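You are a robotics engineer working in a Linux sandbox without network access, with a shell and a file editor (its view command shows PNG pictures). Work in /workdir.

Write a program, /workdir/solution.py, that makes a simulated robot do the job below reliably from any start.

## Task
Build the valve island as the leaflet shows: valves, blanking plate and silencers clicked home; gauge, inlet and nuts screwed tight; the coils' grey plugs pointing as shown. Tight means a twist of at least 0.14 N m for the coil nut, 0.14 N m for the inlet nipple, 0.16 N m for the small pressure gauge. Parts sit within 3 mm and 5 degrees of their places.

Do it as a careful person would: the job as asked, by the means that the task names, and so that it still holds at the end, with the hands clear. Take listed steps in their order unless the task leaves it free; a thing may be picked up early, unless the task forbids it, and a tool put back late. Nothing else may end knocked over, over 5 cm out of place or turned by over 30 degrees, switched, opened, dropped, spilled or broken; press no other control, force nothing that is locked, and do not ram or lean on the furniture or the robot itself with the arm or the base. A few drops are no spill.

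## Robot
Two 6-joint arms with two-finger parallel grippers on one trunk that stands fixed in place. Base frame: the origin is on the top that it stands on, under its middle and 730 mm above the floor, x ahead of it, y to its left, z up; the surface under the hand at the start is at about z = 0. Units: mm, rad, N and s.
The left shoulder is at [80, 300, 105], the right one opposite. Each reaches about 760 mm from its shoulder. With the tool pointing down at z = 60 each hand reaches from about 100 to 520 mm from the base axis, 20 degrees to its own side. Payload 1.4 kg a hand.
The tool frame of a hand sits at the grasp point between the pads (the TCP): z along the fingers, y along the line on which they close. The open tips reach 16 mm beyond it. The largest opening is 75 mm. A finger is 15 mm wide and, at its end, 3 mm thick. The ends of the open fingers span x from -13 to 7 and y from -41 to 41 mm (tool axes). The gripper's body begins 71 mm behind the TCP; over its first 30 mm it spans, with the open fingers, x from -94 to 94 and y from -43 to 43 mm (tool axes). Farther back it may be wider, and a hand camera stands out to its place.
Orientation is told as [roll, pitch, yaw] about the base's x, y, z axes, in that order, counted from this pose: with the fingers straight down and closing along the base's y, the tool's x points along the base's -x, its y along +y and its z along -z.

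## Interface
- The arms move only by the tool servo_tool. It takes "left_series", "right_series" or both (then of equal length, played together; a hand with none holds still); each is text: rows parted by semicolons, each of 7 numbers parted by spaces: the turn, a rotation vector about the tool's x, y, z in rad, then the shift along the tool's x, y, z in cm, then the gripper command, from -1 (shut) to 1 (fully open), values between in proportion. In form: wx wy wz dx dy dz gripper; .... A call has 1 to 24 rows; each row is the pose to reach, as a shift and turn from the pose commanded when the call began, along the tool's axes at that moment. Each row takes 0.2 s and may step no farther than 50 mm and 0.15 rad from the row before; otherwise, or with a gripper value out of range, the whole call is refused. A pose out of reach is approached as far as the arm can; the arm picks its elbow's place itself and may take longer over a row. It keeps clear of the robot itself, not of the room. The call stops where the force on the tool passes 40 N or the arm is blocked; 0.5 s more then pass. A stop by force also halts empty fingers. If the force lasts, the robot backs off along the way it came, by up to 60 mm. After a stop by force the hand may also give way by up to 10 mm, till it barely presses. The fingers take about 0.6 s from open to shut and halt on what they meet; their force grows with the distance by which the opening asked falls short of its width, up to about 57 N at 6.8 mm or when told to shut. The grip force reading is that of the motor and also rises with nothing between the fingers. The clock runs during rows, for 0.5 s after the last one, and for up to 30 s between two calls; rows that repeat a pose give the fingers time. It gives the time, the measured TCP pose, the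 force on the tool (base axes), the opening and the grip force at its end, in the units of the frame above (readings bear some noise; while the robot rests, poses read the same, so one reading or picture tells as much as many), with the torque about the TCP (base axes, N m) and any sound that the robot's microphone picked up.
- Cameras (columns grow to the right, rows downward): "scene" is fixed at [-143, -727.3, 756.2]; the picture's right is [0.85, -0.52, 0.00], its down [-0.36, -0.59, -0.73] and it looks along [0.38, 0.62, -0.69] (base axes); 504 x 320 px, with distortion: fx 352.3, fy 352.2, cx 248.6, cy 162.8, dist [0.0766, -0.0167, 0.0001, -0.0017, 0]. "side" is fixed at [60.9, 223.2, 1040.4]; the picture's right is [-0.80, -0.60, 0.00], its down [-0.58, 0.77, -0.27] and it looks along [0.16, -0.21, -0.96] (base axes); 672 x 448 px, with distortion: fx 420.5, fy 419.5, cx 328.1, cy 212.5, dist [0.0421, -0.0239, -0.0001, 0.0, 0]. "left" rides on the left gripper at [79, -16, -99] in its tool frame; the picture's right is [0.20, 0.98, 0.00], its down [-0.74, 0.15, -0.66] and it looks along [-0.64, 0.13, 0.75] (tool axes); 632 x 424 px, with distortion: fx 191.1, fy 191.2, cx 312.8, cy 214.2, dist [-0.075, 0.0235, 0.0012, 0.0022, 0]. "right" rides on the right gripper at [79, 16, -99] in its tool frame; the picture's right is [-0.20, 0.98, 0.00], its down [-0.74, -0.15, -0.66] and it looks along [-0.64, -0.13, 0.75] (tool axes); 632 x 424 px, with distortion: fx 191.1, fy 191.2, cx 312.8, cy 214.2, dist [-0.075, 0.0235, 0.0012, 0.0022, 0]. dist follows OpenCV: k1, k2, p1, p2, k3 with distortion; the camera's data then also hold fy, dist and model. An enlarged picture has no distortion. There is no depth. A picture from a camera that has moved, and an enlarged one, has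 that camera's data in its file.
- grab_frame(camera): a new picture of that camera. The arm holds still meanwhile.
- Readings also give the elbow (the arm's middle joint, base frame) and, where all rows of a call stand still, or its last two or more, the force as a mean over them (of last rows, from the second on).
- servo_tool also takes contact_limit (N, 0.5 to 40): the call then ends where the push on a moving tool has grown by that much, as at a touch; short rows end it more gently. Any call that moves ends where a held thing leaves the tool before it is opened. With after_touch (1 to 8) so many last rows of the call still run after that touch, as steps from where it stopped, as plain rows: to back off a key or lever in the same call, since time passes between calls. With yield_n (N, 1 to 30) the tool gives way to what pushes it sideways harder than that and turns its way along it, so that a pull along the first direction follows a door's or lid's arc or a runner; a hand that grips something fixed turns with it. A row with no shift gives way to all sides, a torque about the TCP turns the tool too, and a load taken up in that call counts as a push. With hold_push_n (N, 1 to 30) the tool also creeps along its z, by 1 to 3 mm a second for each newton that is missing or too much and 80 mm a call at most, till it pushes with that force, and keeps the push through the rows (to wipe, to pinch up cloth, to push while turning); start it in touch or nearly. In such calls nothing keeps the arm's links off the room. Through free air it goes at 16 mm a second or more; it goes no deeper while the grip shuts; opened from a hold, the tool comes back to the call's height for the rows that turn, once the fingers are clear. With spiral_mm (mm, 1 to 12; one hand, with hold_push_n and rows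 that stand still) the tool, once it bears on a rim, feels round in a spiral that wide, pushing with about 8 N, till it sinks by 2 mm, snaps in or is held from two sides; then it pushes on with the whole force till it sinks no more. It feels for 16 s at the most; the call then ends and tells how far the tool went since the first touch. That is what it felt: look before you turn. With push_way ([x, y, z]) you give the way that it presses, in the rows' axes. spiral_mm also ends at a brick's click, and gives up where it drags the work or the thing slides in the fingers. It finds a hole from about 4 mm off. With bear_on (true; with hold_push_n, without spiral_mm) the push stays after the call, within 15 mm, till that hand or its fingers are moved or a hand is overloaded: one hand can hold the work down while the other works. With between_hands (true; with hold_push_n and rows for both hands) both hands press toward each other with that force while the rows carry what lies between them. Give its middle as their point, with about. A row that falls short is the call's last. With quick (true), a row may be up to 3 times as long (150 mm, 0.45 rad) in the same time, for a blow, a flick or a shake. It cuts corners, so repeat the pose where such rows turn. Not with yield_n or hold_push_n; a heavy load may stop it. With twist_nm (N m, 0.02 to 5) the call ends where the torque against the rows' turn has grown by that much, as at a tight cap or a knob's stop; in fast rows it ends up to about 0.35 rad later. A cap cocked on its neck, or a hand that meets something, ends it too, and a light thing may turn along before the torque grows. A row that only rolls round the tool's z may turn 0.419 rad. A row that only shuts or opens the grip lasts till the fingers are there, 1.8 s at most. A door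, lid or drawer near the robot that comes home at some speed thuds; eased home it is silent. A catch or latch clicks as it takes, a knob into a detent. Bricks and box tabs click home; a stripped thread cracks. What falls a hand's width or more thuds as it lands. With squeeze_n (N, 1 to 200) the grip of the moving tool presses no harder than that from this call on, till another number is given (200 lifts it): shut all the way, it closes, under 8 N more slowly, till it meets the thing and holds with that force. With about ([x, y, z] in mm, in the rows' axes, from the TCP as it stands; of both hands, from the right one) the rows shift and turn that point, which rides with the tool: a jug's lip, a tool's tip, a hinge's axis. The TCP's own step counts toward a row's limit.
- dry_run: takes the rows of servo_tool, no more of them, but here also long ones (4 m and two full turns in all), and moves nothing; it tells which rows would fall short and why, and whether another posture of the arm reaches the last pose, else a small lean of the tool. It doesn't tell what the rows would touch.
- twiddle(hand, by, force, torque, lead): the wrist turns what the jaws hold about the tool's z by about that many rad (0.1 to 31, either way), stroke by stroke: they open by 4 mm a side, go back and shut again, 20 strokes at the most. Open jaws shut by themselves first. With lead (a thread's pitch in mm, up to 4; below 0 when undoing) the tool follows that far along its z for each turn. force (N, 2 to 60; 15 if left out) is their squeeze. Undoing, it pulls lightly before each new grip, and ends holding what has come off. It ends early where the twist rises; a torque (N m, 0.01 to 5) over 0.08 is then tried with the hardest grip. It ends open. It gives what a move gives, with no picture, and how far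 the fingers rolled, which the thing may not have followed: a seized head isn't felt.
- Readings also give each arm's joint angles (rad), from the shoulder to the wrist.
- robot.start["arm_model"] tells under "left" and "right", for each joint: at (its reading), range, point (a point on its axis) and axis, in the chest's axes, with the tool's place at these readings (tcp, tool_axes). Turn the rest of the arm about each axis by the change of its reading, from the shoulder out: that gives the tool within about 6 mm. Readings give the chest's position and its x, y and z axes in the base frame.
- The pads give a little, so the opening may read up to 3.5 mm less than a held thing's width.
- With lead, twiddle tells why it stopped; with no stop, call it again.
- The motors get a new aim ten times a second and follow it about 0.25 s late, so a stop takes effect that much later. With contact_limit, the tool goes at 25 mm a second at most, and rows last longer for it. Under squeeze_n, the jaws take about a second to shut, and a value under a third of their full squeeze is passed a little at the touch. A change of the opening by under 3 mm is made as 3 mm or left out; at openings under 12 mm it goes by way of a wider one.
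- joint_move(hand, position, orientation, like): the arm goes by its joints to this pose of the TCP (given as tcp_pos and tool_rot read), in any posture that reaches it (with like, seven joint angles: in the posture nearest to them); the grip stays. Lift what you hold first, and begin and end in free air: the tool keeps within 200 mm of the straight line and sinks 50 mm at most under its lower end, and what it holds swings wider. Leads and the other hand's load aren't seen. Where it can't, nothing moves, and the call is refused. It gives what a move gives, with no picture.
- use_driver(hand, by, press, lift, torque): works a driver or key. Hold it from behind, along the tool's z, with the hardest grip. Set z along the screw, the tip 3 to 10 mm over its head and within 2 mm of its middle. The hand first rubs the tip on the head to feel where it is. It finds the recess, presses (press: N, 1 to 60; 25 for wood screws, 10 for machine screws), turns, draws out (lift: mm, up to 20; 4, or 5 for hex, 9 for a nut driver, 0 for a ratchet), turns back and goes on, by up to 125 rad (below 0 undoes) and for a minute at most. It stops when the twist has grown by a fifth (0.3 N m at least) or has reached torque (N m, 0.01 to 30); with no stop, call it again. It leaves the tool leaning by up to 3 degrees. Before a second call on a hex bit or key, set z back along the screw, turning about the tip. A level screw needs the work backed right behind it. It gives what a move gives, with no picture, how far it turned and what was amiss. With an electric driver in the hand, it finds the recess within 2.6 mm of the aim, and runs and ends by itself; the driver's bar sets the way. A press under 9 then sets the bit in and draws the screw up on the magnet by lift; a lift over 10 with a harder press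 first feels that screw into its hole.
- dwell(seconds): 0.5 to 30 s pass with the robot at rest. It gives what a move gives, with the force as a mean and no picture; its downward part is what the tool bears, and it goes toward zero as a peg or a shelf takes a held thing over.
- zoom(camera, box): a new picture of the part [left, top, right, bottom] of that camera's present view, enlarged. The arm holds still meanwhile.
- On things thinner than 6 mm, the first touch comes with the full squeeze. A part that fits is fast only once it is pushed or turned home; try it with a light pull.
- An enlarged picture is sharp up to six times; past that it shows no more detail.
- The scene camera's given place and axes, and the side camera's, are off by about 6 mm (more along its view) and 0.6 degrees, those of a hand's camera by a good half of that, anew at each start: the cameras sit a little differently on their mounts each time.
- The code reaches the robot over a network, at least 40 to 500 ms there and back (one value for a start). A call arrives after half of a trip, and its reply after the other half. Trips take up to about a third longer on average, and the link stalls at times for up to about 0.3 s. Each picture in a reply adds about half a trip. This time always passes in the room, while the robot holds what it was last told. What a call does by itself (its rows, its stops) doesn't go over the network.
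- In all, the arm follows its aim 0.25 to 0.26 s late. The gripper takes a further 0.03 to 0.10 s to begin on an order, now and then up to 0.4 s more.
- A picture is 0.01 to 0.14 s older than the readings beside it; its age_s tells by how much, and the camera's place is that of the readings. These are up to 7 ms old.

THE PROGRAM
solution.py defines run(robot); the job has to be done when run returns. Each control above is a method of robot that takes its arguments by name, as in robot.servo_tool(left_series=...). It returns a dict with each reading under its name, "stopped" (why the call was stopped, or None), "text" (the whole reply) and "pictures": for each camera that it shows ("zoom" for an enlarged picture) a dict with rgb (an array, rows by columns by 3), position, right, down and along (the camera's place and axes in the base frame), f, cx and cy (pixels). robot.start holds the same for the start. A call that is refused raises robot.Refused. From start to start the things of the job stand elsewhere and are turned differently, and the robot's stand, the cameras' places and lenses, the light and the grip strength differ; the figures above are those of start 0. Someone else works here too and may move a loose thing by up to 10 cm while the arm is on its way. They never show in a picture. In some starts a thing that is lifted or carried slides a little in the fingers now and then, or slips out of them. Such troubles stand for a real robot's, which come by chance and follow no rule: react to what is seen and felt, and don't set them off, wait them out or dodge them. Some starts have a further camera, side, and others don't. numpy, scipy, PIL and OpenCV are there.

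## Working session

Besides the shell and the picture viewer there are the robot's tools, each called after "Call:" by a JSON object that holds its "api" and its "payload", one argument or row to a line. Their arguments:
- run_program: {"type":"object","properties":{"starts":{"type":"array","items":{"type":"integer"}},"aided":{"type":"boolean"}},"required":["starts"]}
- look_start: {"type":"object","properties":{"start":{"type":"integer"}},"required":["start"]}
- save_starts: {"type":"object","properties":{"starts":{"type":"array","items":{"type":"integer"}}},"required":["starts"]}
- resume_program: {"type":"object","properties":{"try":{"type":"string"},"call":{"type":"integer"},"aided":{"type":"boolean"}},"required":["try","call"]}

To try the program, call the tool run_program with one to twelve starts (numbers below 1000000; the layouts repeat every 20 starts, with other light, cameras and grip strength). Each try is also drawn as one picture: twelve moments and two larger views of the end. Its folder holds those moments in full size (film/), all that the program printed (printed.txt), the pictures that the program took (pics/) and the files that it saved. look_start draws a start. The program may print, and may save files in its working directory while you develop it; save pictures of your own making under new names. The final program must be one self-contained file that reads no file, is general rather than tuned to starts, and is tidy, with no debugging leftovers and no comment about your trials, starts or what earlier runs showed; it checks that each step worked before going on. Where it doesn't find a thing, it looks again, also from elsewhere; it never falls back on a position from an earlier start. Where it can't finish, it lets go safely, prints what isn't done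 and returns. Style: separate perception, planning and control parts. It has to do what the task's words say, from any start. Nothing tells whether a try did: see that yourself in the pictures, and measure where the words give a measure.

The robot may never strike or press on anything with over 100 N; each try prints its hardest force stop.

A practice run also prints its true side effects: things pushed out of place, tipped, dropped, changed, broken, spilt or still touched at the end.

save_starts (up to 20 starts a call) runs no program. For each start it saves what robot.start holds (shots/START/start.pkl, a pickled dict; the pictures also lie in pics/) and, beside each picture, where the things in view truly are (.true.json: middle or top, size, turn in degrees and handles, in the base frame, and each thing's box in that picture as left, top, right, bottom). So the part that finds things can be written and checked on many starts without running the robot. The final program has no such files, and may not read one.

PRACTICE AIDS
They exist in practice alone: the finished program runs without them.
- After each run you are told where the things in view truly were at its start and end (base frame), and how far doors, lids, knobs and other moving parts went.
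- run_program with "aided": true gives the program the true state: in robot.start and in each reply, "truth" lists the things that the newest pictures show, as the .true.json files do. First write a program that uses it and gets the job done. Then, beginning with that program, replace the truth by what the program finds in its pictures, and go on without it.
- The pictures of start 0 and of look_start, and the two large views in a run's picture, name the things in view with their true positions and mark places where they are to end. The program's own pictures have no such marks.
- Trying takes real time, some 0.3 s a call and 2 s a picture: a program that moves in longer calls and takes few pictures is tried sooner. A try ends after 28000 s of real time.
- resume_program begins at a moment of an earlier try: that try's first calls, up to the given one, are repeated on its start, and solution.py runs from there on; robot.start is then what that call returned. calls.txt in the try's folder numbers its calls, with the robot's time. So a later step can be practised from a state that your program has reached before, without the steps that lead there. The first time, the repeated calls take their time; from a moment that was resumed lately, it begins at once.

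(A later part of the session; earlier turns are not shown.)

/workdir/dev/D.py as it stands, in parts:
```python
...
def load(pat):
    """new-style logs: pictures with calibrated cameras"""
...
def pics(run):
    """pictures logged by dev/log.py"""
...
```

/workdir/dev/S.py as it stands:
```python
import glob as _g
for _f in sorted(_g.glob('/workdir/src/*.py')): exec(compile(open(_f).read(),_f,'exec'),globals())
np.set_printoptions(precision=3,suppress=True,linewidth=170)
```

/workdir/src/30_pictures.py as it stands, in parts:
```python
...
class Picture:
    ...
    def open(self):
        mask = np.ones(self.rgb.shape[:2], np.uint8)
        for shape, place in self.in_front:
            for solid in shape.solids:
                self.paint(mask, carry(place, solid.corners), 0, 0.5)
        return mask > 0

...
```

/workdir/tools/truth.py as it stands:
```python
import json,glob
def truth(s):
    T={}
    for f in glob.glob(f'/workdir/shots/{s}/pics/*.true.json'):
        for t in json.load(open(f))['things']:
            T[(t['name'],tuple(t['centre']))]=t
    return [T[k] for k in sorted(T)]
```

Call:
{"api": "run_program", "payload": {
  "starts": [72,73,74,75,76,77]
}}

```text
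start 72: the program ran to its end; ended at 4023 s after 2051 calls; force stops 0; side effects: vi nut3 on the floor; picture: runs/034_start72/film.png
truly, at the start (base frame, mm): valve manifold middle [317.0, -1.0, 20.0], turned 139.0 degrees; solenoid coil middle [506.0, 458.0, 12.0], turned -40.0 degrees; solenoid coil middle [413.0, 352.0, 23.0], turned -119.0 degrees; solenoid coil middle [425.0, 216.0, 23.0], turned -135.0 degrees; blue valve middle [342.0, 226.0, 22.0], turned 27.0 degrees; coil nut middle [316.0, -192.0, 15.0], turned -30.0 degrees; red valve middle [267.0, 410.0, 22.0], turned -14.0 degrees; coil nut middle [263.0, -231.0, 15.0], turned -52.0 degrees; green valve middle [334.0, 298.0, 22.0], turned -4.0 degrees; coil nut middle [414.0, -441.0, 11.0], turned -100.0 degrees; blanking plate middle [465.0, -204.0, 17.0], turned 21.0 degrees; silencer middle [411.0, -201.0, 17.0], turned -179.0 degrees; silencer middle [384.0, -277.0, 17.0], turned 63.0 degrees; inlet nipple middle [392.0, -340.0, 19.0], turned 165.0 degrees; small pressure gauge middle [463.0, -298.0, 27.0], turned -5.0 degrees; valve board middle [365.0, 315.0, 10.0], turned -90.0 degrees
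truly, at the end (base frame, mm): valve manifold middle [240.0, 23.0, 20.0], turned 154.0 degrees; solenoid coil middle [260.0, -11.0, 76.0], turned 153.0 degrees; solenoid coil middle [185.0, 26.0, 76.0], turned 154.0 degrees; solenoid coil middle [298.0, -29.0, 76.0], turned 152.0 degrees; blue valve middle [308.0, -9.0, 66.0], turned 154.0 degrees; coil nut middle [302.0, -22.0, 96.0], turned -35.0 degrees; red valve middle [270.0, 9.0, 66.0], turned 154.0 degrees; coil nut middle [264.0, -4.0, 96.0], turned 90.0 degrees; green valve middle [194.0, 45.0, 66.0], turned 155.0 degrees; coil nut middle [358.0, -1300.0, -719.0], turned -89.0 degrees; blanking plate middle [232.0, 27.0, 40.0], turned 155.0 degrees; silencer middle [152.0, 42.0, 45.0], turned -60.0 degrees; silencer middle [170.0, 80.0, 45.0], turned 142.0 degrees; inlet nipple middle [128.0, 77.0, 45.0], turned -175.0 degrees; small pressure gauge middle [350.0, -29.0, 42.0], turned 135.0 degrees; fittings board middle [364.0, -308.0, 13.0], turned -92.0 degrees

start 73: the program ran to its end; ended at 1214 s after 625 calls; force stops 0; side effects: none; picture: runs/034_start73/film.png
truly, at the start (base frame, mm): valve manifold middle [224.0, -122.0, 20.0], turned 175.0 degrees; solenoid coil middle [381.0, 246.0, 23.0], turned -116.0 degrees; solenoid coil middle [357.0, 139.0, 23.0], turned -179.0 degrees; solenoid coil middle [316.0, 252.0, 23.0], turned 97.0 degrees; blue valve middle [249.0, 64.0, 22.0], turned -4.0 degrees; coil nut middle [161.0, -397.0, 15.0], turned -24.0 degrees; red valve middle [171.0, 209.0, 22.0], turned -147.0 degrees; coil nut middle [221.0, -368.0, 15.0], turned -152.0 degrees; green valve middle [235.0, 162.0, 43.0], turned -93.0 degrees; coil nut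 middle [384.0, -357.0, 15.0], turned 82.0 degrees; blanking plate middle [240.0, -581.0, 17.0], turned -158.0 degrees; silencer middle [302.0, -576.0, 17.0], turned -175.0 degrees; silencer middle [320.0, -315.0, 10.0], turned 176.0 degrees; inlet nipple middle [293.0, -488.0, 19.0], turned 169.0 degrees; small pressure gauge middle [374.0, -444.0, 27.0], turned -56.0 degrees; fittings board middle [264.0, -460.0, 13.0], turned -87.0 degrees
truly, at the end (base frame, mm): valve manifold middle [243.0, -56.0, 20.0], turned -175.0 degrees; solenoid coil middle [381.0, 246.0, 23.0], turned -116.0 degrees; solenoid coil middle [357.0, 139.0, 23.0], turned -179.0 degrees; solenoid coil middle [316.0, 252.0, 23.0], turned 97.0 degrees; blue valve middle [249.0, 64.0, 22.0], turned -4.0 degrees; coil nut middle [161.0, -397.0, 15.0], turned -24.0 degrees; red valve middle [171.0, 209.0, 22.0], turned -147.0 degrees; coil nut middle [221.0, -368.0, 15.0], turned -152.0 degrees; green valve middle [235.0, 162.0, 43.0], turned -93.0 degrees; coil nut middle [384.0, -358.0, 15.0], turned 82.0 degrees; blanking plate middle [240.0, -581.0, 17.0], turned -158.0 degrees; silencer middle [302.0, -576.0, 17.0], turned -175.0 degrees; silencer middle [321.0, -315.0, 10.0], turned 175.0 degrees; inlet nipple middle [207.0, -520.0, 19.0], turned -120.0 degrees; small pressure gauge middle [364.0, -46.0, 42.0], turned 72.0 degrees; black hose middle [261.0, 347.0, 4.0]

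start 74: the program ran to its end; ended at 2145 s after 1070 calls; force stops 0; side effects: none; picture: runs/034_start74/film.png
truly, at the start (base frame, mm): valve manifold middle [359.0, 11.0, 20.0], turned 113.0 degrees; solenoid coil middle [359.0, 263.0, 23.0], turned 46.0 degrees; solenoid coil middle [388.0, 436.0, 23.0], turned -60.0 degrees; solenoid coil middle [477.0, 327.0, 23.0], turned -158.0 degrees; blue valve middle [294.0, 232.0, 22.0], turned 54.0 degrees; coil nut middle [278.0, -203.0, 15.0], turned 11.0 degrees; red valve middle [252.0, 369.0, 22.0], turned -138.0 degrees; coil nut middle [339.0, -266.0, 15.0], turned 151.0 degrees; green valve middle [320.0, 315.0, 43.0], turned -90.0 degrees; coil nut middle [385.0, -174.0, 11.0], turned 39.0 degrees; blanking plate middle [319.0, -350.0, 17.0], turned 105.0 degrees; silencer middle [465.0, -201.0, 17.0], turned 161.0 degrees; silencer middle [466.0, -324.0, 17.0], turned 168.0 degrees; inlet nipple middle [390.0, -425.0, 19.0], turned 158.0 degrees; small pressure gauge middle [487.0, -384.0, 27.0], turned 115.0 degrees; valve board middle [365.0, 315.0, 10.0], turned -90.0 degrees
truly, at the end (base frame, mm): valve manifold middle [235.0, 23.0, 20.0], turned 146.0 degrees; solenoid coil middle [180.0, 33.0, 76.0], turned 146.0 degrees; solenoid coil middle [250.0, -14.0, 76.0], turned 146.0 degrees; solenoid coil middle [285.0, -37.0, 76.0], turned 145.0 degrees; blue valve middle [297.0, -19.0, 66.0], turned 146.0 degrees; coil nut middle [254.0, -7.0, 96.0], turned 33.0 degrees; red valve middle [262.0, 5.0, 66.0], turned 147.0 degrees; coil nut middle [289.0, -30.0, 96.0], turned 139.0 degrees; green valve middle [192.0, 51.0, 66.0], turned 147.0 degrees; coil nut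 middle [184.0, 39.0, 96.0], turned 112.0 degrees; blanking plate middle [227.0, 28.0, 40.0], turned -34.0 degrees; silencer middle [150.0, 54.0, 45.0], turned 60.0 degrees; silencer middle [173.0, 89.0, 45.0], turned 46.0 degrees; inlet nipple middle [131.0, 91.0, 45.0], turned 177.0 degrees; small pressure gauge middle [336.0, -44.0, 42.0], turned -24.0 degrees; valve board middle [365.0, 315.0, 10.0], turned -90.0 degrees

start 75: the program ran to its end; ended at 905 s after 383 calls; force stops 0; side effects: none; picture: runs/034_start75/film.png
truly, at the start (base frame, mm): valve manifold middle [289.0, 45.0, 20.0], turned -9.0 degrees; solenoid coil middle [416.0, 412.0, 23.0], turned 146.0 degrees; solenoid coil middle [395.0, 267.0, 23.0], turned 134.0 degrees; solenoid coil middle [330.0, 286.0, 23.0], turned -171.0 degrees; blue valve middle [263.0, 246.0, 22.0], turned -114.0 degrees; coil nut middle [235.0, -139.0, 15.0], turned -100.0 degrees; red valve middle [275.0, 457.0, 22.0], turned 153.0 degrees; coil nut middle [268.0, -186.0, 15.0], turned -150.0 degrees; green valve middle [252.0, 335.0, 22.0], turned 89.0 degrees; coil nut middle [452.0, -146.0, 11.0], turned 151.0 degrees; blanking plate middle [270.0, -335.0, 17.0], turned -90.0 degrees; silencer middle [303.0, -283.0, 17.0], turned 53.0 degrees; silencer middle [253.0, -277.0, 17.0], turned 11.0 degrees; inlet nipple middle [422.0, -266.0, 19.0], turned 160.0 degrees; small pressure gauge middle [288.0, -413.0, 20.0], turned -4.0 degrees; fittings board middle [315.0, -255.0, 13.0], turned -90.0 degrees
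truly, at the end (base frame, mm): valve manifold middle [253.0, -9.0, 20.0], turned -25.0 degrees; solenoid coil middle [416.0, 412.0, 23.0], turned 146.0 degrees; solenoid coil middle [395.0, 267.0, 23.0], turned 134.0 degrees; solenoid coil middle [330.0, 286.0, 23.0], turned -171.0 degrees; blue valve middle [263.0, 246.0, 22.0], turned -114.0 degrees; coil nut middle [235.0, -139.0, 15.0], turned -100.0 degrees; red valve middle [275.0, 457.0, 22.0], turned 153.0 degrees; coil nut middle [268.0, -186.0, 15.0], turned -150.0 degrees; green valve middle [252.0, 335.0, 22.0], turned 89.0 degrees; coil nut middle [452.0, -146.0, 11.0], turned 151.0 degrees; blanking plate middle [270.0, -335.0, 17.0], turned -90.0 degrees; silencer middle [303.0, -283.0, 17.0], turned 53.0 degrees; silencer middle [253.0, -277.0, 17.0], turned 11.0 degrees; inlet nipple middle [406.0, -296.0, 19.0], turned 53.0 degrees; small pressure gauge middle [142.0, 43.0, 42.0], turned -103.0 degrees; valve board middle [317.0, 361.0, 10.0], turned -89.0 degrees

start 76: the program ran to its end; ended at 2220 s after 1105 calls; force stops 0; side effects: none; picture: runs/034_start76/film.png
truly, at the start (base frame, mm): valve manifold middle [307.0, 20.0, 20.0], turned -174.0 degrees; solenoid coil middle [343.0, 190.0, 23.0], turned -126.0 degrees; solenoid coil middle [426.0, 227.0, 23.0], turned -169.0 degrees; solenoid coil middle [408.0, 431.0, 23.0], turned -103.0 degrees; blue valve middle [245.0, 165.0, 13.0], turned -90.0 degrees; coil nut middle [247.0, -286.0, 15.0], turned -109.0 degrees; red valve middle [216.0, 354.0, 22.0], turned 87.0 degrees; coil nut middle [224.0, -212.0, 15.0], turned 48.0 degrees; green valve middle [228.0, 263.0, 22.0], turned -143.0 degrees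; coil nut middle [395.0, -319.0, 15.0], turned -109.0 degrees; blanking plate middle [331.0, -268.0, 17.0], turned 173.0 degrees; silencer middle [359.0, -195.0, 16.0], turned 25.0 degrees; silencer middle [279.0, -430.0, 17.0], turned -43.0 degrees; inlet nipple middle [292.0, -364.0, 19.0], turned 158.0 degrees; small pressure gauge middle [432.0, -422.0, 27.0], turned -140.0 degrees; fittings board middle [310.0, -314.0, 13.0], turned -93.0 degrees
truly, at the end (base frame, mm): valve manifold middle [215.0, 22.0, 20.0], turned 150.0 degrees; solenoid coil middle [232.0, -13.0, 76.0], turned 148.0 degrees; solenoid coil middle [268.0, -34.0, 76.0], turned 147.0 degrees; solenoid coil middle [159.0, 29.0, 76.0], turned 148.0 degrees; blue valve middle [280.0, -15.0, 66.0], turned 149.0 degrees; coil nut middle [273.0, -27.0, 96.0], turned -84.0 degrees; red valve middle [243.0, 6.0, 66.0], turned 150.0 degrees; coil nut middle [236.0, -6.0, 96.0], turned 150.0 degrees; green valve middle [171.0, 48.0, 66.0], turned 150.0 degrees; coil nut middle [164.0, 36.0, 96.0], turned -4.0 degrees; blanking plate middle [207.0, 27.0, 40.0], turned -30.0 degrees; silencer middle [128.0, 48.0, 45.0], turned 33.0 degrees; silencer middle [149.0, 85.0, 45.0], turned 49.0 degrees; inlet nipple middle [107.0, 84.0, 45.0], turned 121.0 degrees; small pressure gauge middle [320.0, -39.0, 42.0], turned -79.0 degrees; fittings board middle [310.0, -314.0, 13.0], turned -93.0 degrees

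start 77: the program ran to its end; ended at 2711 s after 1611 calls; force stops 0; side effects: none; picture: runs/034_start77/film.png
truly, at the start (base frame, mm): valve manifold middle [286.0, -60.0, 20.0], turned -42.0 degrees; solenoid coil middle [462.0, 129.0, 16.0], turned 33.0 degrees; solenoid coil middle [438.0, 305.0, 23.0], turned 147.0 degrees; solenoid coil middle [446.0, 238.0, 23.0], turned -121.0 degrees; blue valve middle [307.0, 176.0, 22.0], turned -95.0 degrees; coil nut middle [274.0, -335.0, 15.0], turned 174.0 degrees; red valve middle [308.0, 292.0, 22.0], turned -110.0 degrees; coil nut middle [311.0, -244.0, 15.0], turned -14.0 degrees; green valve middle [307.0, 240.0, 22.0], turned 86.0 degrees; coil nut middle [404.0, -488.0, 11.0], turned 10.0 degrees; blanking plate middle [338.0, -431.0, 17.0], turned -71.0 degrees; silencer middle [458.0, -513.0, 8.0], turned -62.0 degrees; silencer middle [444.0, -356.0, 17.0], turned 161.0 degrees; inlet nipple middle [369.0, -255.0, 19.0], turned 78.0 degrees; small pressure gauge middle [362.0, -328.0, 27.0], turned 94.0 degrees; valve board middle [350.0, 269.0, 10.0], turned -90.0 degrees
truly, at the end (base frame, mm): valve manifold middle [217.0, -26.0, 20.0], turned -40.0 degrees; solenoid coil middle [271.0, -42.0, 76.0], turned -40.0 degrees; solenoid coil middle [174.0, 39.0, 76.0], turned -41.0 degrees; solenoid coil middle [206.0, 11.0, 76.0], turned -41.0 degrees; blue valve middle [160.0, 22.0, 66.0], turned -40.0 degrees; coil nut middle [169.0, 33.0, 96.0], turned -31.0 degrees; red valve middle [192.0, -5.0, 66.0], turned -40.0 degrees; coil nut middle [294.0, 130.0, 11.0], turned -98.0 degrees; green valve middle [256.0, -59.0, 66.0], turned -40.0 degrees; coil nut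 middle [201.0, 6.0, 96.0], turned -77.0 degrees; blanking plate middle [224.0, -32.0, 40.0], turned -40.0 degrees; silencer middle [298.0, -67.0, 45.0], turned 112.0 degrees; silencer middle [271.0, -99.0, 45.0], turned -162.0 degrees; inlet nipple middle [312.0, -106.0, 45.0], turned 169.0 degrees; small pressure gauge middle [124.0, 52.0, 42.0], turned -139.0 degrees; black plug middle [256.0, 429.0, 7.0], turned 90.0 degrees
```

```bash
cd /workdir; cat dev/sum.py; python dev/sum.py 034 | cut -c1-300 | head -150
```

```text
"""short digest of the logs of a run: only what is unusual"""
import sys,glob,re
for d in sorted(glob.glob('/workdir/runs/%s_start*'%sys.argv[1])):
    L=open(d+'/log.txt').read().split('\n'); print('==',d.split('/')[-1], sum(' stage ' in l for l in L),'stagings'); head=''
    for l in L:
        if re.match(r'\[\d+ t',l): head=re.sub(r' t\d+\]',']',l); continue
        n=len(re.findall(r'\(-?\d',l)); kind=head.split('] ')[1] if head else ''
        if l.startswith('    '):
            l=re.sub(r'(\d\.\d:-?\d+ ?){3,}',lambda m:'%dx%s '%(len(m[0].split()),m[0].split()[-1]),l)
            odd=re.search(r'FEEL|ISLAND|stop|thud|crack|HELD 0\.[0-4]|gap.*gap|seated.*seated',l) or n>6 or '-a' in sys.argv
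            if odd: print(head[:70]); print(l[:int(sys.argv[2]) if sys.argv[2:] and sys.argv[2].isdigit() else 330])
        elif l.strip(): print(('' if l.startswith(('END','check','The','slid','   f','Not')) else head[:70]+' >> ')+l[:170])
== 034_start72 12 stagings
   found 14 err [ 0.06  0.5  -0.39] [1.43 1.3  1.26]
slid r [318.  -1.] 139 -> [230.  25.] 157 got [241.  27.] 155
[151] gauge r SEAT c2 w40 [0. 0.] [ 463. -299.   33.] >>   searched [242] [[ 391. -343.   19.]] missing []
[242] inlet nipple r stage [ 218. -140.   10.] c21 w42 [52.  8.] [ 391 >> inlet nipple: the inlet nipple is not where it was
[242] inlet nipple r stage [ 218. -140.   10.] c21 w42 [52.  8.] [ 391 >>   searched [334] [[ 202. -137.   27.]] missing []
[495] silencer r stage [ 217. -169.    8.] c11 w15 [15. 15.] [ 390. -2 >>   GO FAILED the right arm was stopped: stopped in row 7 (right hand): the held thing left the tool; the commanded pose is now the measured one right [ 0.55 -0.24  2.21  0
[495] silencer r stage [ 217. -169.    8.] c11 w15 [15. 15.] [ 390. -2 >> silencer: the right arm was stopped: stopped in row 7 (right hand): the held thing left the tool; the commanded pose is now the measured one
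[495] silencer r stage [ 217. -169.    8.] c11 w15 [15. 15.] [ 390. -2 >>   searched [518] [[ 271. -147.   64.]] missing []
[711] coil l SEAT c3 w43 [22. 22.] [411. 355.  23.] >>   GO FAILED the left arm was stopped: stopped in row 6 (left hand): the held thing left the tool; the commanded pose is now the measured one left [-0.37  0.23  1.58  1.02
[711] coil l SEAT c3 w43 [22. 22.] [411. 355.  23.] >> coil: the left arm was stopped: stopped in row 6 (left hand): the held thing left the tool; the commanded pose is now the measured one
[711] coil l SEAT c3 w43 [22. 22.] [411. 355.  23.] >>   searched [735] [[421. 181. 108.]] missing []
[735] coil l SEAT c4 w23 [15. 15.] [423. 219.  23.] >> coil: the coil is not where it was
[735] coil l SEAT c4 w23 [15. 15.] [423. 219.  23.] >>   searched [761] [[301. -23. 130.]] missing []
[1107] coil nut r stage [200. -90.  -0.] c12 w20 [11. 41.] [ 413. -442
    DRIFT1.5 refit 0.91 0.92 d3.6 gap19.2 <1117 heard: thud, thud>
[1107] coil nut r stage [200. -90.  -0.] c12 w20 [11. 41.] [ 413. -442 >>   GO FAILED the right arm was stopped: stopped in row 5 (right hand): the held thing left the tool; the commanded pose is now the measured one right [-0.36  0.21  1.61  1
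[1107] coil nut r stage [200. -90.  -0.] c12 w20 [11. 41.] [ 413. -442 >> coil nut: the right arm was stopped: stopped in row 5 (right hand): the held thing left the tool; the commanded pose is now the measured one
[1107] coil nut r stage [200. -90.  -0.] c12 w20 [11. 41.] [ 413. -442 >>   searched [1198] [[ 424. -410.  106.]] missing ['coil nut']
[1107] coil nut r stage [200. -90.  -0.] c12 w20 [11. 41.] [ 413. -442
    <1118 heard: thud, thud>
[1107] coil nut r stage [200. -90.  -0.] c12 w20 [11. 41.] [ 413. -442 >>   searched [1266] () missing ['coil nut']
[1107] coil nut r stage [200. -90.  -0.] c12 w20 [11. 41.] [ 413. -442 >>   searched [1333] [] missing ['coil nut']
[1107] coil nut r stage [200. -90.  -0.] c12 w20 [11. 41.] [ 413. -442 >>   searched [1401] () missing []
[1401] coil nut r SEAT c5 w20 [21.  0.] [143.  74.  65.] >> coil nut: the coil nut is not where it was
[1401] coil nut r SEAT c5 w20 [21.  0.] [143.  74.  65.] >>   searched [1485] [[143.  74.  65.]] missing []
[1485] coil nut r SEAT c6 w20 [25.  0.] [145.  74.  65.] >> coil nut: the coil nut is not where it was
[1485] coil nut r SEAT c6 w20 [25.  0.] [145.  74.  65.] >>   searched [1568] [[145.  74.  65.]] missing []
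[1485] coil nut r SEAT c6 w20 [25.  0.] [145.  74.  65.] >>   searched [1644] [[81. 63. 12.]] missing ['coil nut']
[1485] coil nut r SEAT c6 w20 [25.  0.] [145.  74.  65.] >>   searched [1713] () missing ['coil nut']
[1485] coil nut r SEAT c6 w20 [25.  0.] [145.  74.  65.] >>   searched [1780] [] missing ['coil nut']
[1485] coil nut r SEAT c6 w20 [25.  0.] [145.  74.  65.] >>   searched [1847] () missing ['coil nut']
[1485] coil nut r SEAT c6 w20 [25.  0.] [145.  74.  65.] >>   searched [1914] [] missing ['coil nut']
[1485] coil nut r SEAT c6 w20 [25.  0.] [145.  74.  65.] >>   searched [1982] () missing ['coil nut']
[1485] coil nut r SEAT c6 w20 [25.  0.] [145.  74.  65.] >>   searched [2050] [] missing ['coil nut']
Not done: the coil nut can't be fitted. Still to be fitted: coil nut.
END 2051 t 2043 cpu 332 mb 467
== 034_start73 18 stagings
   found 14 err [ 0.48  3.32 -0.46] [3.3  1.09 0.44]
slid r [ 226. -118.] 174 -> [245. -50.] -177 got [244. -50.] -175
[238] inlet nipple r stage [ 180. -560.    9.] c10 w11 [45. 45.] [ 210 >> inlet nipple: the inlet nipple is not where it was
[238] inlet nipple r stage [ 180. -560.    9.] c10 w11 [45. 45.] [ 210 >>   searched [260] [[ 209. -519.   19.]] missing []
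[260] inlet nipple r stage [ 180. -560.    9.] c11 w11 [45. 45.] [ 208 >> inlet nipple: the inlet nipple is not where it was
[260] inlet nipple r stage [ 180. -560.    9.] c11 w11 [45. 45.] [ 208 >>   searched [283] [[ 209. -520.   19.]] missing []
[283] inlet nipple r stage [ 180. -560.    9.] c10 w11 [45. 45.] [ 208 >> inlet nipple: the inlet nipple is not where it was
[283] inlet nipple r stage [ 180. -560.    9.] c10 w11 [45. 45.] [ 208 >>   searched [306] [[ 209. -519.   19.]] missing []
[306] inlet nipple r stage [ 180. -560.    9.] c10 w11 [45. 45.] [ 208 >> inlet nipple: the inlet nipple is not where it was
[306] inlet nipple r stage [ 180. -560.    9.] c10 w11 [45. 45.] [ 208 >>   searched [329] [[ 209. -520.   19.]] missing []
[329] inlet nipple r stage [ 180. -560.    9.] c10 w11 [45. 45.] [ 208 >> inlet nipple: the inlet nipple is not where it was
[329] inlet nipple r stage [ 180. -560.    9.] c10 w11 [45. 45.] [ 208 >>   searched [352] [[ 210. -519.   19.]] missing []
[352] inlet nipple r stage [ 180. -560.    9.] c13 w11 [45. 45.] [ 208 >> inlet nipple: the inlet nipple is not where it was
[352] inlet nipple r stage [ 180. -560.    9.] c13 w11 [45. 45.] [ 208 >>   searched [375] [[ 209. -519.   19.]] missing []
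[375] inlet nipple r stage [ 180. -560.    9.] c11 w11 [45. 45.] [ 208 >> inlet nipple: the inlet nipple is not where it was
[375] inlet nipple r stage [ 180. -560.    9.] c11 w11 [45. 45.] [ 208 >>   searched [398] [[ 210. -519.   19.]] missing []
[398] inlet nipple r stage [ 180. -560.    9.] c11 w11 [45. 45.] [ 208 >> inlet nipple: the inlet nipple is not where it was
[398] inlet nipple r stage [ 180. -560.    9.] c11 w11 [45. 45.] [ 208 >>   searched [420] [[ 209. -520.   19.]] missing []
[420] inlet nipple r stage [ 180. -560.    9.] c14 w11 [45. 45.] [ 209 >> inlet nipple: the inlet nipple is not where it was
[420] inlet nipple r stage [ 180. -560.    9.] c14 w11 [45. 45.] [ 209 >>   searched [442] [[ 210. -519.   19.]] missing []
[442] inlet nipple r stage [ 180. -560.    9.] c11 w11 [45. 45.] [ 209 >> inlet nipple: the inlet nipple is not where it was
[442] inlet nipple r stage [ 180. -560.    9.] c11 w11 [45. 45.] [ 209 >>   searched [464] [[ 209. -519.   19.]] missing []
[464] inlet nipple r stage [ 180. -560.    9.] c13 w11 [45. 45.] [ 208 >> inlet nipple: the inlet nipple is not where it was
[464] inlet nipple r stage [ 180. -560.    9.] c13 w11 [45. 45.] [ 208 >>   searched [487] [[ 209. -520.   19.]] missing []
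[487] inlet nipple r stage [ 180. -560.    9.] c12 w11 [45. 45.] [ 208 >> inlet nipple: the inlet nipple is not where it was
[487] inlet nipple r stage [ 180. -560.    9.] c12 w11 [45. 45.] [ 208 >>   searched [510] [[ 209. -520.   19.]] missing []
[510] inlet nipple r stage [ 180. -560.    9.] c11 w11 [45. 45.] [ 208 >> inlet nipple: the inlet nipple is not where it was
[510] inlet nipple r stage [ 180. -560.    9.] c11 w11 [45. 45.] [ 208 >>   searched [533] [[ 210. -519.   19.]] missing []
[533] inlet nipple r stage [ 180. -560.    9.] c11 w11 [45. 45.] [ 208 >> inlet nipple: the inlet nipple is not where it was
[533] inlet nipple r stage [ 180. -560.    9.] c11 w11 [45. 45.] [ 208 >>   searched [556] [[ 210. -519.   19.]] missing []
[556] inlet nipple r stage [ 180. -560.    9.] c15 w11 [45. 45.] [ 208 >> inlet nipple: the inlet nipple is not where it was
[556] inlet nipple r stage [ 180. -560.    9.] c15 w11 [45. 45.] [ 208 >>   searched [579] [[ 210. -519.   19.]] missing []
[579] inlet nipple r stage [ 180. -560.    9.] c12 w11 [45. 45.] [ 208 >> inlet nipple: the inlet nipple is not where it was
[579] inlet nipple r stage [ 180. -560.    9.] c12 w11 [45. 45.] [ 208 >>   searched [602] [[ 209. -519.   19.]] missing []
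[602] inlet nipple r stage [ 180. -560.    9.] c12 w11 [45. 45.] [ 209 >> inlet nipple: the inlet nipple is not where it was
[602] inlet nipple r stage [ 180. -560.    9.] c12 w11 [45. 45.] [ 209 >>   searched [624] [[ 210. -519.   19.]] missing []
Not done: the inlet nipple can't be fitted. Still to be fitted: inlet nipple, silencer, silencer, blue valve, red valve, blanking plate, green valve, coil, coil, coil, co
END 625 t 666 cpu 158 mb 505
== 034_start74 8 stagings
   found 14 err [-0.35 -0.07 -0.44] [1.56 1.4  0.74]
slid l [359.  11.] 112 -> [230.  25.] 149 got [238.  17.] 147
slid r [238.  17.] 147 -> [230.  25.] 147 got [234.  24.] 147
[166] gauge r SEAT c3 w40 [0. 0.] [ 486. -385.   33.] >> gauge: the gauge is not where it was
[166] gauge r SEAT c3 w40 [0. 0.] [ 486. -385.   33.] >>   searched [181] [[ 486. -385.   33.]] missing []
check coil DRIFT2.7 seated 0.73 0.20 z-0.2 yaw-0.5
check coil seated 0.69 0.56 z0.1 yaw-1.1
check coil seated 0.77 0.44 z0.1 yaw-0.1
The valve island is built.
END 1070 t 1318 cpu 156 mb 500
== 034_start75 3 stagings
 >>    FALSE coil nut [ 268.15 -186.47   17.83]
   found 14 err [ 0.07  0.01 -0.46] [3.07 1.49 0.74]
slid l [290.  46.] -9 -> [245.  -5.] -27 got [255. -10.] -25
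[285] inlet nipple r stage [ 335. -179.   19.] c16 w42 [7. 8.] [ 422.  >>   GO FAILED the right arm was stopped: stopped in row 13 (right hand): the held thing left the tool; the commanded pose is now the measured one right [ 0.53 -0.01  2.    
[285] inlet nipple r stage [ 335. -179.   19.] c16 w42 [7. 8.] [ 422.  >> inlet nipple: the right arm was stopped: stopped in row 13 (right hand): the held thing left the tool; the commanded pose is now the measured one
[285] inlet nipple r stage [ 335. -179.   19.] c16 w42 [7. 8.] [ 422.  >>   searched [309] [[ 331. -166.   62.]] missing []
[309] inlet nipple r stage [ 478. -410.   10.] c16 w42 [0. 0.] [ 315.  >>   GO FAILED the right arm was stopped: stopped in row 8 (right hand): the held thing left the tool; the commanded pose is now the measured one right [ 0.03  0.17  1.64  1
[309] inlet nipple r stage [ 478. -410.   10.] c16 w42 [0. 0.] [ 315.  >> inlet nipple: the right arm was stopped: stopped in row 8 (right hand): the held thing left the tool; the commanded pose is now the measured one
[309] inlet nipple r stage [ 478. -410.   10.] c16 w42 [0. 0.] [ 315.  >>   searched [332] [[ 437. -329.  111.]] missing []
[309] inlet nipple r stage [ 478. -410.   10.] c16 w42 [0. 0.] [ 315.  >>   searched [342] [[ 409. -299.   19.]] missing []
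[309] inlet nipple r stage [ 478. -410.   10.] c16 w42 [0. 0.] [ 315.  >>   searched [352] [[ 408. -297.   19.]] missing []
[309] inlet nipple r stage [ 478. -410.   10.] c16 w42 [0. 0.] [ 315.  >>   searched [362] [[ 408. -298.   19.]] missing []
[309] inlet nipple r stage [ 478. -410.   10.] c16 w42 [0. 0.] [ 315.  >>   searched [372] [[ 408. -298.   19.]] missing []
[309] inlet nipple r stage [ 478. -410.   10.] c16 w42 [0. 0.] [ 315.  >>   searched [382] [[ 409. -298.   19.]] missing []
Not done: the inlet nipple can't be fitted. Still to be fitted: inlet nipple, silencer, silencer, blue valve, red valve, blanking plate, green valve, coil, coil, coil, co
END 383 t 1163 cpu 703 mb 454
== 034_start76 8 stagings
   found 14 err [-0.09 -0.53  0.21] [1.14 1.37 7.09]
slid l [308.  20.] -174 -> [215.  25.] 149 got [217.  21.] 150
check coil DRIFT2.6 seated 0.75 0.23 z-0.4 yaw-1.8
check coil seated 0.76 0.58 z-0.5 yaw-0.2
check coil DRIFT2.4 seated 0.79 0.47 z0.2 yaw-1.0
The valve island is built.
END 1105 t 1418 cpu 149 mb 456
== 034_start77 7 stagings
   found 14 err [-0.88 -0.65 -0.42] [1.11 3.16 0.87]
slid r [287. -60.] -42 -> [215. -20.] -42 got [220. -23.] -41
[151] gauge r SEAT c2 w40 [0. 0.] [ 362. -329.   33.]
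    refit 0.95 0.67 d1.1 gap38.5 (-2.8 -0.2 17.7) (0.8 -0.2 4.1) 14x1.1:8 | 5 seated 0.95 0.41 z0.6 yaw-0.0 seated 0.96 0.61 z0.5 yaw-0.2 gap38.5 4x1.6:6 | 4 6 7 5 9 9 5 5 5 6 5 10 6 14 17 20 31 31 60 seated 0.97 0.57 z0.3 yaw-0.1
[1207] coil l SEAT c3 w43 [22. 22.] [463. 126.  17.]
    refit 0.74 0.96 d3.4 gap43.4 (-1.6 -2.4 50.5) (-1.4 0.4 26.8) (-0.8 -0.1 13.2) (-0.9 -0.2 10.6) (-1.1 -0.1 9.5) (-1.4 -0.1 8.7) (-1.4 -0.1 7.6) (-1.8 -0.0 7.0) seated 0.78 0.81 z0.1 yaw0.9 seated 0.77 0.88 z0.1 yaw0.8 gap43.4 (-1.6 -0.1 0.6) seated 0.80 0.90 z0.1 yaw0.4
[1250] coil nut r SEAT c4 w20 [0. 0.] [ 310. -244.   15.] >>   GO FAILED the right arm was stopped: stopped in row 10 (right hand): the held thing left the tool; the commanded pose is now the measured one right [ 0.52 -0.33  1.77  
[1250] coil nut r SEAT c4 w20 [0. 0.] [ 310. -244.   15.] >> coil nut: the right arm was stopped: stopped in row 10 (right hand): the held thing left the tool; the commanded pose is now the measured one
[1250] coil nut r SEAT c4 w20 [0. 0.] [ 310. -244.   15.] >>   searched [1341] [[ 324. -189.  215.]] missing []
[1460] coil nut l SEAT c4 w20 [0. 0.] [370. 220.  15.] >>   searched [1560] [[294. 130.  10.]] missing []
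[1460] coil nut l SEAT c4 w20 [0. 0.] [370. 220.  15.] >>   searched [1570] [[294. 131.  10.]] missing []
[1460] coil nut l SEAT c4 w20 [0. 0.] [370. 220.  15.] >>   searched [1580] [[294. 130.  10.]] missing []
[1460] coil nut l SEAT c4 w20 [0. 0.] [370. 220.  15.] >>   searched [1590] [[294. 130.  10.]] missing []
[1460] coil nut l SEAT c4 w20 [0. 0.] [370. 220.  15.] >>   searched [1600] [[294. 131.  10.]] missing []
[1460] coil nut l SEAT c4 w20 [0. 0.] [370. 220.  15.] >>   searched [1610] [[294. 131.  10.]] missing []
Not done: the coil nut can't be fitted. Still to be fitted: coil nut.
END 1611 t 1518 cpu 189 mb 536
```

```bash
cd /workdir && grep -c "left the tool" runs/0[23]*/log.txt | grep -v ":0"; sed -n 1,16p runs/034_start73/log.txt | cut -c1-260; ls runs/034_start73/s | head -60 | tr '\n' ' '
```

```text
runs/023_start30/log.txt:2
runs/025_start55/log.txt:2
runs/034_start72/log.txt:6
runs/034_start75/log.txt:4
runs/034_start77/log.txt:2
   found 14 err [ 0.48  3.32 -0.46] [3.3  1.09 0.44]
slid r [ 226. -118.] 174 -> [245. -50.] -177 got [244. -50.] -175
[139 t210] gauge r SEAT c2 w40 [0. 0.] [ 374. -441.   33.]
    DRIFT2.9 refit 0.97 0.65 d1.1 gap38.8 (2.0 1.1 17.3) (0.0 0.6 3.8) 2.6:7 2.6:5 2.6:5 2.6:4 2.6:5 2.6:7 2.6:4 2.6:5 2.6:4 2.6:35 | 45 seated 0.94 0.43 z0.2 yaw-0.1
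[219 t307] inlet nipple r stage [ 225. -529.   19.] c18 w42 [45. 15.] [ 291. -488.   19.]
    refit 0.81 0.94 d0.6 gap40.8
[238 t326] inlet nipple r stage [ 180. -560.    9.] c10 w11 [45. 45.] [ 210. -520.   19.]
inlet nipple: the inlet nipple is not where it was
    refit 0.85 0.75 d1.4 gap0.0
  searched [260] [[ 209. -519.   19.]] missing []
[260 t348] inlet nipple r stage [ 180. -560.    9.] c11 w11 [45. 45.] [ 208. -519.   19.]
inlet nipple: the inlet nipple is not where it was
    refit 0.85 0.73 d1.7 gap0.0
  searched [283] [[ 209. -520.   19.]] missing []
[283 t368] inlet nipple r stage [ 180. -560.    9.] c10 w11 [45. 45.] [ 208. -519.   19.]
inlet nipple: the inlet nipple is not where it was
0127_sight.jpg 0143_refit.jpg 0150_sight.jpg 0153_sight.jpg 0160_sight.jpg 0166_sight.jpg 0172_sight.jpg 0178_sight.jpg 0184_sight.jpg 0190_sight.jpg 0196_sight.jpg 0202_sight.jpg 0208_sight.jpg 0214_sight.jpg 0219_seated.jpg 0219_sight.jpg 0223_refit.jpg 0242_refit.jpg 0265_refit.jpg 0288_refit.jpg 0311_refit.jpg 0334_refit.jpg 0357_refit.jpg 0380_refit.jpg 0402_refit.jpg 0424_refit.jpg 0446_refit.jpg 0469_refit.jpg 0492_refit.jpg 0515_refit.jpg 0538_refit.jpg 0561_refit.jpg 0584_refit.jpg 0606_refit.jpg 
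```

```bash
cd /workdir && sed -n 3,48p runs/034_start72/log.txt | cut -c1-200; echo; sed -n 3,16p runs/034_start75/log.txt | cut -c1-200
```

```text
[151 t238] gauge r SEAT c2 w40 [0. 0.] [ 463. -299.   33.]
    refit 0.97 0.85 d1.1 gap38.6 (2.0 -2.6 19.5) (-0.7 0.2 3.9) 2.6:5 2.6:3 2.6:5 2.6:1 2.6:2 2.6:8 2.6:6 2.6:6 2.6:5 2.6:43 | 34 61 seated 0.94 0.51 z0.5 yaw0.7
  searched [242] [[ 391. -343.   19.]] missing []
[242 t505] inlet nipple r stage [ 218. -140.   10.] c21 w42 [52.  8.] [ 391. -344.   19.]
inlet nipple: the inlet nipple is not where it was
    refit 0.79 0.89 d1.5 gap40.7
  searched [334] [[ 202. -137.   27.]] missing []
[334 t578] inlet nipple r stage [ 218. -140.   10.] c16 w42 [8. 8.] [ 375. -338.   19.]
    refit 0.82 0.88 d1.8 gap40.9
[353 t605] inlet nipple r stage [150. -70.  -0.] c11 w11 [45. 45.] [ 200. -140.   10.]
    DRIFT3.4 refit 0.84 0.55 d2.3 gap10.2
[372 t620] inlet nipple l SEAT c3 w11 [0. 0.] [150. -70.  17.]
    DRIFT2.9 refit 0.86 0.86 d5.7 gap10.6 (-1.4 -1.6 21.5) (0.4 0.2 6.1) 1.4:0 2.0:7 2.0:3 2.0:4 2.0:2 2.0:1 2.0:3 2.0:0 2.0:3 2.0:-1 2.0:0 2.0:6 2.0:14 | -3 25 47 seated 0.82 0.54 z0.2 yaw0.1
[473 t710] silencer r SEAT c6 w15 [45. 45.] [ 403. -204.   16.]
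    refit 0.79 0.61 d2.8 gap13.4 DRIFT2.0 (-6.9 0.8 19.0) (0.1 -1.8 3.5) p8 (0.1 -1.6 3.0) <491 heard: snap> p15 seated 0.80 -0.28 z2.2 yaw0.9
[495 t735] silencer r stage [ 217. -169.    8.] c11 w15 [15. 15.] [ 390. -272.   16.]
    DRIFT4.7 refit 0.89 0.91 d1.0 gap14.6
  GO FAILED the right arm was stopped: stopped in row 7 (right hand): the held thing left the tool; the commanded pose is now the measured one right [ 0.55 -0.24  2.21  0.93 -0.27 -1.21] [ 0.76 -0.26 
silencer: the right arm was stopped: stopped in row 7 (right hand): the held thing left the tool; the commanded pose is now the measured one
  searched [518] [[ 271. -147.   64.]] missing []
[518 t752] silencer r SEAT c7 w15 [45. 45.] [ 302. -122.    7.]
    refit 0.83 0.59 d1.9 gap13.4 DRIFT2.4 (-1.6 0.3 22.8) (-1.7 -0.4 3.9) p8 (-0.1 -0.2 3.5) <536 heard: snap> p15 seated 0.80 -0.21 z2.5 yaw0.2
[540 t784] blue valve l stage [ 200. -140.   -0.] c11 w9 [23. 60.] [334. 211.  21.]
    DRIFT1.8 refit 0.73 1.00 d2.0 gap8.0
[561 t805] blue valve r SEAT c2 w58 [0. 0.] [ 200. -140.   17.]
    refit 0.81 1.00 d2.3 gap57.5 DRIFT2.2 (5.4 0.9 18.7) (0.1 2.6 7.6) (-1.3 -0.1 6.2) p8 (-0.9 -0.0 5.8) p15 (0.6 -0.4 2.8) <586 heard: snap> p21 seated 0.83 0.96 z-0.2 yaw-0.1
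[590 t846] red valve l stage [ 200. -140.   -0.] c10 w58 [22. 53.] [251. 409.  21.]
    DRIFT1.9 refit 0.74 0.90 d2.5 gap57.5 DRIFT3.4
[612 t864] red valve r SEAT c2 w58 [0. 0.] [ 200. -140.   17.]
    DRIFT3.0 refit 0.83 0.92 d2.8 gap57.5 DRIFT3.1 (2.5 0.5 17.5) (2.0 2.0 7.0) (-1.2 -0.1 6.0) p8 (-0.5 -0.1 5.4) p15 (0.5 -0.4 2.6) <637 heard: snap> p21 seated 0.84 0.66 z-0.2 yaw-0.1
[641 t892] blanking plate r SEAT c3 w57 [2. 8.] [ 465. -203.   18.]
    refit 0.97 0.97 d1.7 gap57.3 (-1.3 1.4 15.5) (-0.2 0.0 1.5) p8 (-0.1 -0.0 1.0) p15 (-0.4 0.0 0.7) <662 heard: snap> p21 seated 0.96 0.85 z-0.1 yaw0.3
[666 t920] green valve l stage [ 270. -110.   -0.] c12 w9 [15. 60.] [318. 296.  21.]
    refit 0.80 1.00 d2.8 gap7.8
[687 t935] green valve r SEAT c2 w58 [0. 0.] [ 270. -110.   17.]
    refit 0.79 0.97 d4.3 gap57.5 DRIFT2.5 (-1.1 2.5 14.0) (-0.8 0.1 5.6) p8 (-0.8 0.1 5.5) p15 (-0.8 0.1 3.0) <707 heard: snap> p21 seated 0.85 0.77 z-0.1 yaw0.0
[711 t957] coil l SEAT c3 w43 [22. 22.] [411. 355.  23.]
    refit 0.82 0.90 d3.4 gap43.3
  GO FAILED the left arm was stopped: stopped in row 6 (left hand): the held thing left the tool; the commanded pose is now the measured one left [-0.37  0.23  1.58  1.02 -0.28 -0.77] [-0.96  0.35  1.
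coil: the left arm was stopped: stopped in row 6 (left hand): the held thing left the tool; the commanded pose is now the measured one
  searched [735] [[421. 181. 108.]] missing []
[735 t972] coil l SEAT c4 w23 [15. 15.] [423. 219.  23.]
coil: the coil is not where it was
    DRIFT2.1 refit 0.82 0.80 d1.6 gap23.2 DRIFT1.6
  searched [761] [[301. -23. 130.]] missing []
[761 t989] coil l SEAT c4 w43 [15. 15.] [416. 225.  23.]

slid l [290.  46.] -9 -> [245.  -5.] -27 got [255. -10.] -25
[152 t247] gauge r stage [159. -95.   3.] c9 w40 [ 8. 50.] [ 287. -421.   20.]
    refit 0.87 0.81 d1.3 gap38.3
[173 t266] gauge l SEAT c3 w40 [47.  0.] [150. -80.  19.]
    DRIFT2.6 refit 0.93 0.79 d5.1 gap38.3 HELD 0.96 d14.2 a1 (-6.5 -0.0 9.0) (-0.8 -0.2 4.5) 1.8:6 1.9:6 1.9:3 1.9:5 1.9:7 1.9:8 1.9:8 1.9:7 1.9:6 1.9:6 1.9:7 1.9:6 1.8:4 1.8:18 | 59 seated 0.96 0.56 
[285 t381] inlet nipple r stage [ 335. -179.   19.] c16 w42 [7. 8.] [ 422. -269.   19.]
    refit 0.88 0.96 d2.1 gap40.9
  GO FAILED the right arm was stopped: stopped in row 13 (right hand): the held thing left the tool; the commanded pose is now the measured one right [ 0.53 -0.01  2.    0.85 -0.06 -0.52] [ 0.54  0.07
inlet nipple: the right arm was stopped: stopped in row 13 (right hand): the held thing left the tool; the commanded pose is now the measured one
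  searched [309] [[ 331. -166.   62.]] missing []
[309 t403] inlet nipple r stage [ 478. -410.   10.] c16 w42 [0. 0.] [ 315. -196.   19.]
    refit 0.87 0.97 d1.2 gap40.9
  GO FAILED the right arm was stopped: stopped in row 8 (right hand): the held thing left the tool; the commanded pose is now the measured one right [ 0.03  0.17  1.64  1.03  0.01 -1.09] [-0.18  0.47 
inlet nipple: the right arm was stopped: stopped in row 8 (right hand): the held thing left the tool; the commanded pose is now the measured one
```

```bash
cd /workdir && cat tools/sheet.py | head -20; cat dev/D.py; cat dev/pt.py | head -50; python - <<'E'
import sys; sys.path[:0]=['dev']
from D import *
def last(run,k,out):
    L=pickle.load(open(f'runs/{run}/pics.pkl','rb'))
    for i,p in enumerate(L[-k:]): open(f'/tmp/{out}{i}.jpg','wb').write(p['pic']['rgb'].tobytes())
last('034_start75',5,'a'); last('034_start77',5,'b')
E
python tools/sheet.py /tmp/v.png 3 0.7 runs/034_start73/s/0242_refit.jpg runs/034_start73/s/0223_refit.jpg /tmp/a0.jpg /tmp/a2.jpg /tmp/b0.jpg /tmp/b2.jpg
```

```text
import sys, cv2, numpy as np
def sheet(files, out, cols=3, scale=1.0, crop=None, labels=None):
    ims=[]
    for i,f in enumerate(files):
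        im=cv2.imread(f) if isinstance(f,str) else f
        if im is None: im=np.zeros((50,50,3),np.uint8)
        if crop: im=im[crop[1]:crop[3],crop[0]:crop[2]]
        im=cv2.resize(im,None,fx=scale,fy=scale,interpolation=cv2.INTER_CUBIC if scale>1 else cv2.INTER_AREA)
        lab=labels[i] if labels else (f[-30:] if isinstance(f,str) else str(i))
        im=im.copy()
        cv2.putText(im,lab,(3,14),cv2.FONT_HERSHEY_SIMPLEX,0.45,(0,255,255),1)
        ims.append(im)
    h=max(i.shape[0] for i in ims); w=max(i.shape[1] for i in ims)
    rows=(len(ims)+cols-1)//cols
    S=np.zeros((rows*h,cols*w,3),np.uint8)
    for k,im in enumerate(ims):
        S[k//cols*h:k//cols*h+im.shape[0],k%cols*w:k%cols*w+im.shape[1]]=im
    cv2.imwrite(out,S)
if __name__=='__main__':
    sheet(sys.argv[4:],sys.argv[1],int(sys.argv[2]),float(sys.argv[3]))
"""dev helpers"""
import sys,pickle,glob,time; sys.path[:0]=['/workdir/tools','/workdir/dev']
from S import *
import S as SRC
from sheet import sheet
from truth import truth
FOOT={'left':np.array([60,300,0.]),'right':np.array([60,-300,0.])}
def read_pose(r,h): return pose(Rotation.from_euler('xyz',r[h+'_tool_rot']).as_matrix(),r[h+'_tcp_pos'])@TOOL_DOWN
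def cam_of(p):
    u,_,vt=np.linalg.svd(np.array([p['right'],p['down'],p['along']],float).T); return pose(u@vt,p['position'])
def load_old(pat):
    out=[]
    for f in sorted(glob.glob(pat)):
        D=pickle.load(open(f,'rb')); L=D['log']
        for l in L:
            l['run']=f; l['start']=D['start']
            if l['pic']['rgb'].ndim<3: l['pic']['rgb']=cv2.imdecode(l['pic']['rgb'],1)
        for h in('left','right'):
            ls=[l for l in L if l['hand']==h]
            if not ls: continue
            g=white_balance([D['start']['pictures'][h]['rgb']]+[l['pic']['rgb'] for l in ls[:12]])
            for l in ls:
                l['P']=P=Picture(l['pic'],cam_of(l['pic']),g); l['T']=read_pose(l['r'],h); l['q']=backward(FOOT[h],l['T'])
                gap=l['r'][h+'_finger_gap']; P.in_front=[(Shape(finger_solids(gap),spacing=20),inverse(P.camera)@l['T'])]
        out+=L
    return out
def draw(P,things,k=1,im=None,cols=((255,0,255),(0,255,255),(255,255,0),(0,0,255))):
    if im is None: im=cv2.resize(np.ascontiguousarray(P.rgb[...,::-1]),None,fx=k,fy=k,interpolation=cv2.INTER_CUBIC)
    for n,(sh,place) in enumerate(things):
        C=inverse(P.camera)@place; i=sh.visible_edges(inverse(C)[:3,3]); Q=carry(C,sh.points[i]); Q=Q[Q[:,2]>10]
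        for u,v in (P.pixels(Q)+.5)*k-.5:
            if abs(u)<5000 and abs(v)<5000: cv2.circle(im,(int(round(u*16)),int(round(v*16))),10,cols[n%len(cols)],-1,cv2.LINE_AA,4)
    return im
def around(P,point,im,half,k=1,out=300):
    C=carry(inverse(P.camera),point); u,v=(P.pixels(C)+.5)*k-.5; r=half*P.focal/max(C[2],20)*k
    M=np.array([[out/2/r,0,out/2-u*out/2/r],[0,out/2/r,out/2-v*out/2/r]]); return cv2.warpAffine(im,M,(out,out),flags=cv2.INTER_CUBIC)
def bundle(make,par,views,widths=(.5,.3,.2,.15,.15),fixed=(),prior=None,verbose=True,free=True):
    """views: [picture, place, others]"""
    par=dict(par); names=[k for k in par if k not in fixed]; prior=information(20,.3) if prior is None else prior
    for w in widths:
        sh=make(par,None); dP=[]
        for k in names:
            q=dict(par); q[k]+=0.001; s2=make(q,sh.counts); dP.append((s2.points-sh.points)/0.001)
        dP=np.array(dP); n=len(names); terms=[EdgeMatch(sh,v[1],v[0],w,v[2]) for v in views]
        for t in terms:
            if t.length: t.rates=np.c_[t.rates,np.einsum('knj,nj->nk',dP[:,t.shown],t.pull)]
        d=[np.zeros(6) for v in views]; x=np.zeros(n)
        for _ in range(5):
            Hs=np.eye(n)/2**2; bs=-x/2**2; keep=[]; scs=[]
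            for t,di in zip(terms,d):
                if not t.length: keep.append(None); continue
                H,b,m=t.equations(np.r_[di,x]); scs.append(m/t.length)
                A=np.linalg.inv(H[:6,:6]+prior); b[:6]-=prior@di; Hs+=H[6:,6:]-H[6:,:6]@A@H[:6,6:]; bs+=b[6:]-H[6:,:6]@A@b[:6]; keep.append((A,H[:6,6:],b[:6]))
            dx=np.linalg.solve(Hs,bs); x+=dx
            for di,kp in zip(d,keep):
                if kp: di+=kp[0]@(kp[2]-kp[1]@dx)
        if free:
            for v,di in zip(views,d): v[1]=v[1]@as_pose(di)
        for k,xi in zip(names,x): par[k]+=xi
    if verbose: print(round(np.mean(scs),3),{k:round(float(par[k]),2) for k in names})
    return par
def load(pat):
    """new-style logs: pictures with calibrated cameras"""
    out=[]
    for f in sorted(glob.glob(pat)):
        D=pickle.load(open(f,'rb')); res=[l for l in D['log'] if l['tag']=='result'][-1]; L=[l for l in D['log'] if 'pic' in l]
        s=int(f.split('start')[1].split('/')[0])
        for l in L: l['pic']['rgb']=cv2.imdecode(l['pic']['rgb'],1)
        for i,h in enumerate(('left','right')):
            ls=[l for l in L if l['hand']==h]; g=white_balance([l['pic']['rgb'] for l in ls[:14]])
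            for l in ls:
                l.update(run=f,s=s,res=res,i=i); l['q']=backward(FOOT[h],read_pose(l['r'],h)); l['T']=forward(FOOT[h],l['q']+res['errors'][i])
                l['P']=P=Picture(l['pic'],l['T']@res['mounts'][i],g); P.in_front=[(Shape(finger_solids(l['r'][h+'_finger_gap']),spacing=50),inverse(res['mounts'][i]))]
        out+=L
    return out
def pics(run):
    """pictures logged by dev/log.py"""
    L=pickle.load(open(f'/workdir/runs/{run}/pics.pkl','rb'))
    class Lazy(dict):
        def __missing__(l,k):
            d=dict(l['pic']); d['rgb']=np.ascontiguousarray(cv2.imdecode(d['rgb'],1)[...,::-1]); P=Picture(d,l['camera'],l['gains'])
            P.in_front=[(hand_in_view(round(l['gap'],1)),inverse(l['mount']))]; P.n=l['n']; P.joints=l['joints']; l['P']=P; return P
    return [Lazy(l) for l in L]
"""offline planner test on saved states"""
import sys; sys.path[:0]=['dev']
from D import *
exec(open('dev/log.py').read().replace("def print(","def _print("))
def state(f):
    cell=load_state(None,sorted(glob.glob(f'runs/*_start{f}/a.st'))[-1] if f.isdigit() else f); sc=cell.scene
    for p in sc.having('loose'): sc.lay(p,p.place)
    return cell
if __name__=='__main__':
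  for f in sys.argv[1:]:
    cell=state(f); sc=cell.scene; t0=time.time(); J=Job(cell); out=[]
    def perform(m):
        out.append('%s%s%.0f'%(m.part.kind.name.split()[-1][:3],m.arm.hand[0].upper() if m.seat else '-'+m.arm.hand[0],m.cost)); sc.lay(m.part,m.rest)
        if m.seat: m.part.state='fitted'; m.part.seat=m.seat; m.part.place=m.rest
        return True
    def slide(s): sc.move_manifold(s.path[-1]); out.append('slide%s(%.0f %.0f %.0f)'%(s.arm.hand[0],*s.path[-1][:2,3],np.degrees(yaw_of(s.path[-1]))))
    J.perform=perform; J.handler.slide_manifold=slide; cell.search=lambda *a:out.append('SEARCH'); cell.explore=J.straighten_coils=lambda:0
    try: J.build()
    except Stuck as e: out.append('STUCK '+str(e)); save_state(cell,f'/tmp/f_{f[-3:]}_{SEATS.index(sc.empty_seats()[0])}')
    print(f,' '.join(out),'t%.0f'%(time.time()-t0))
```

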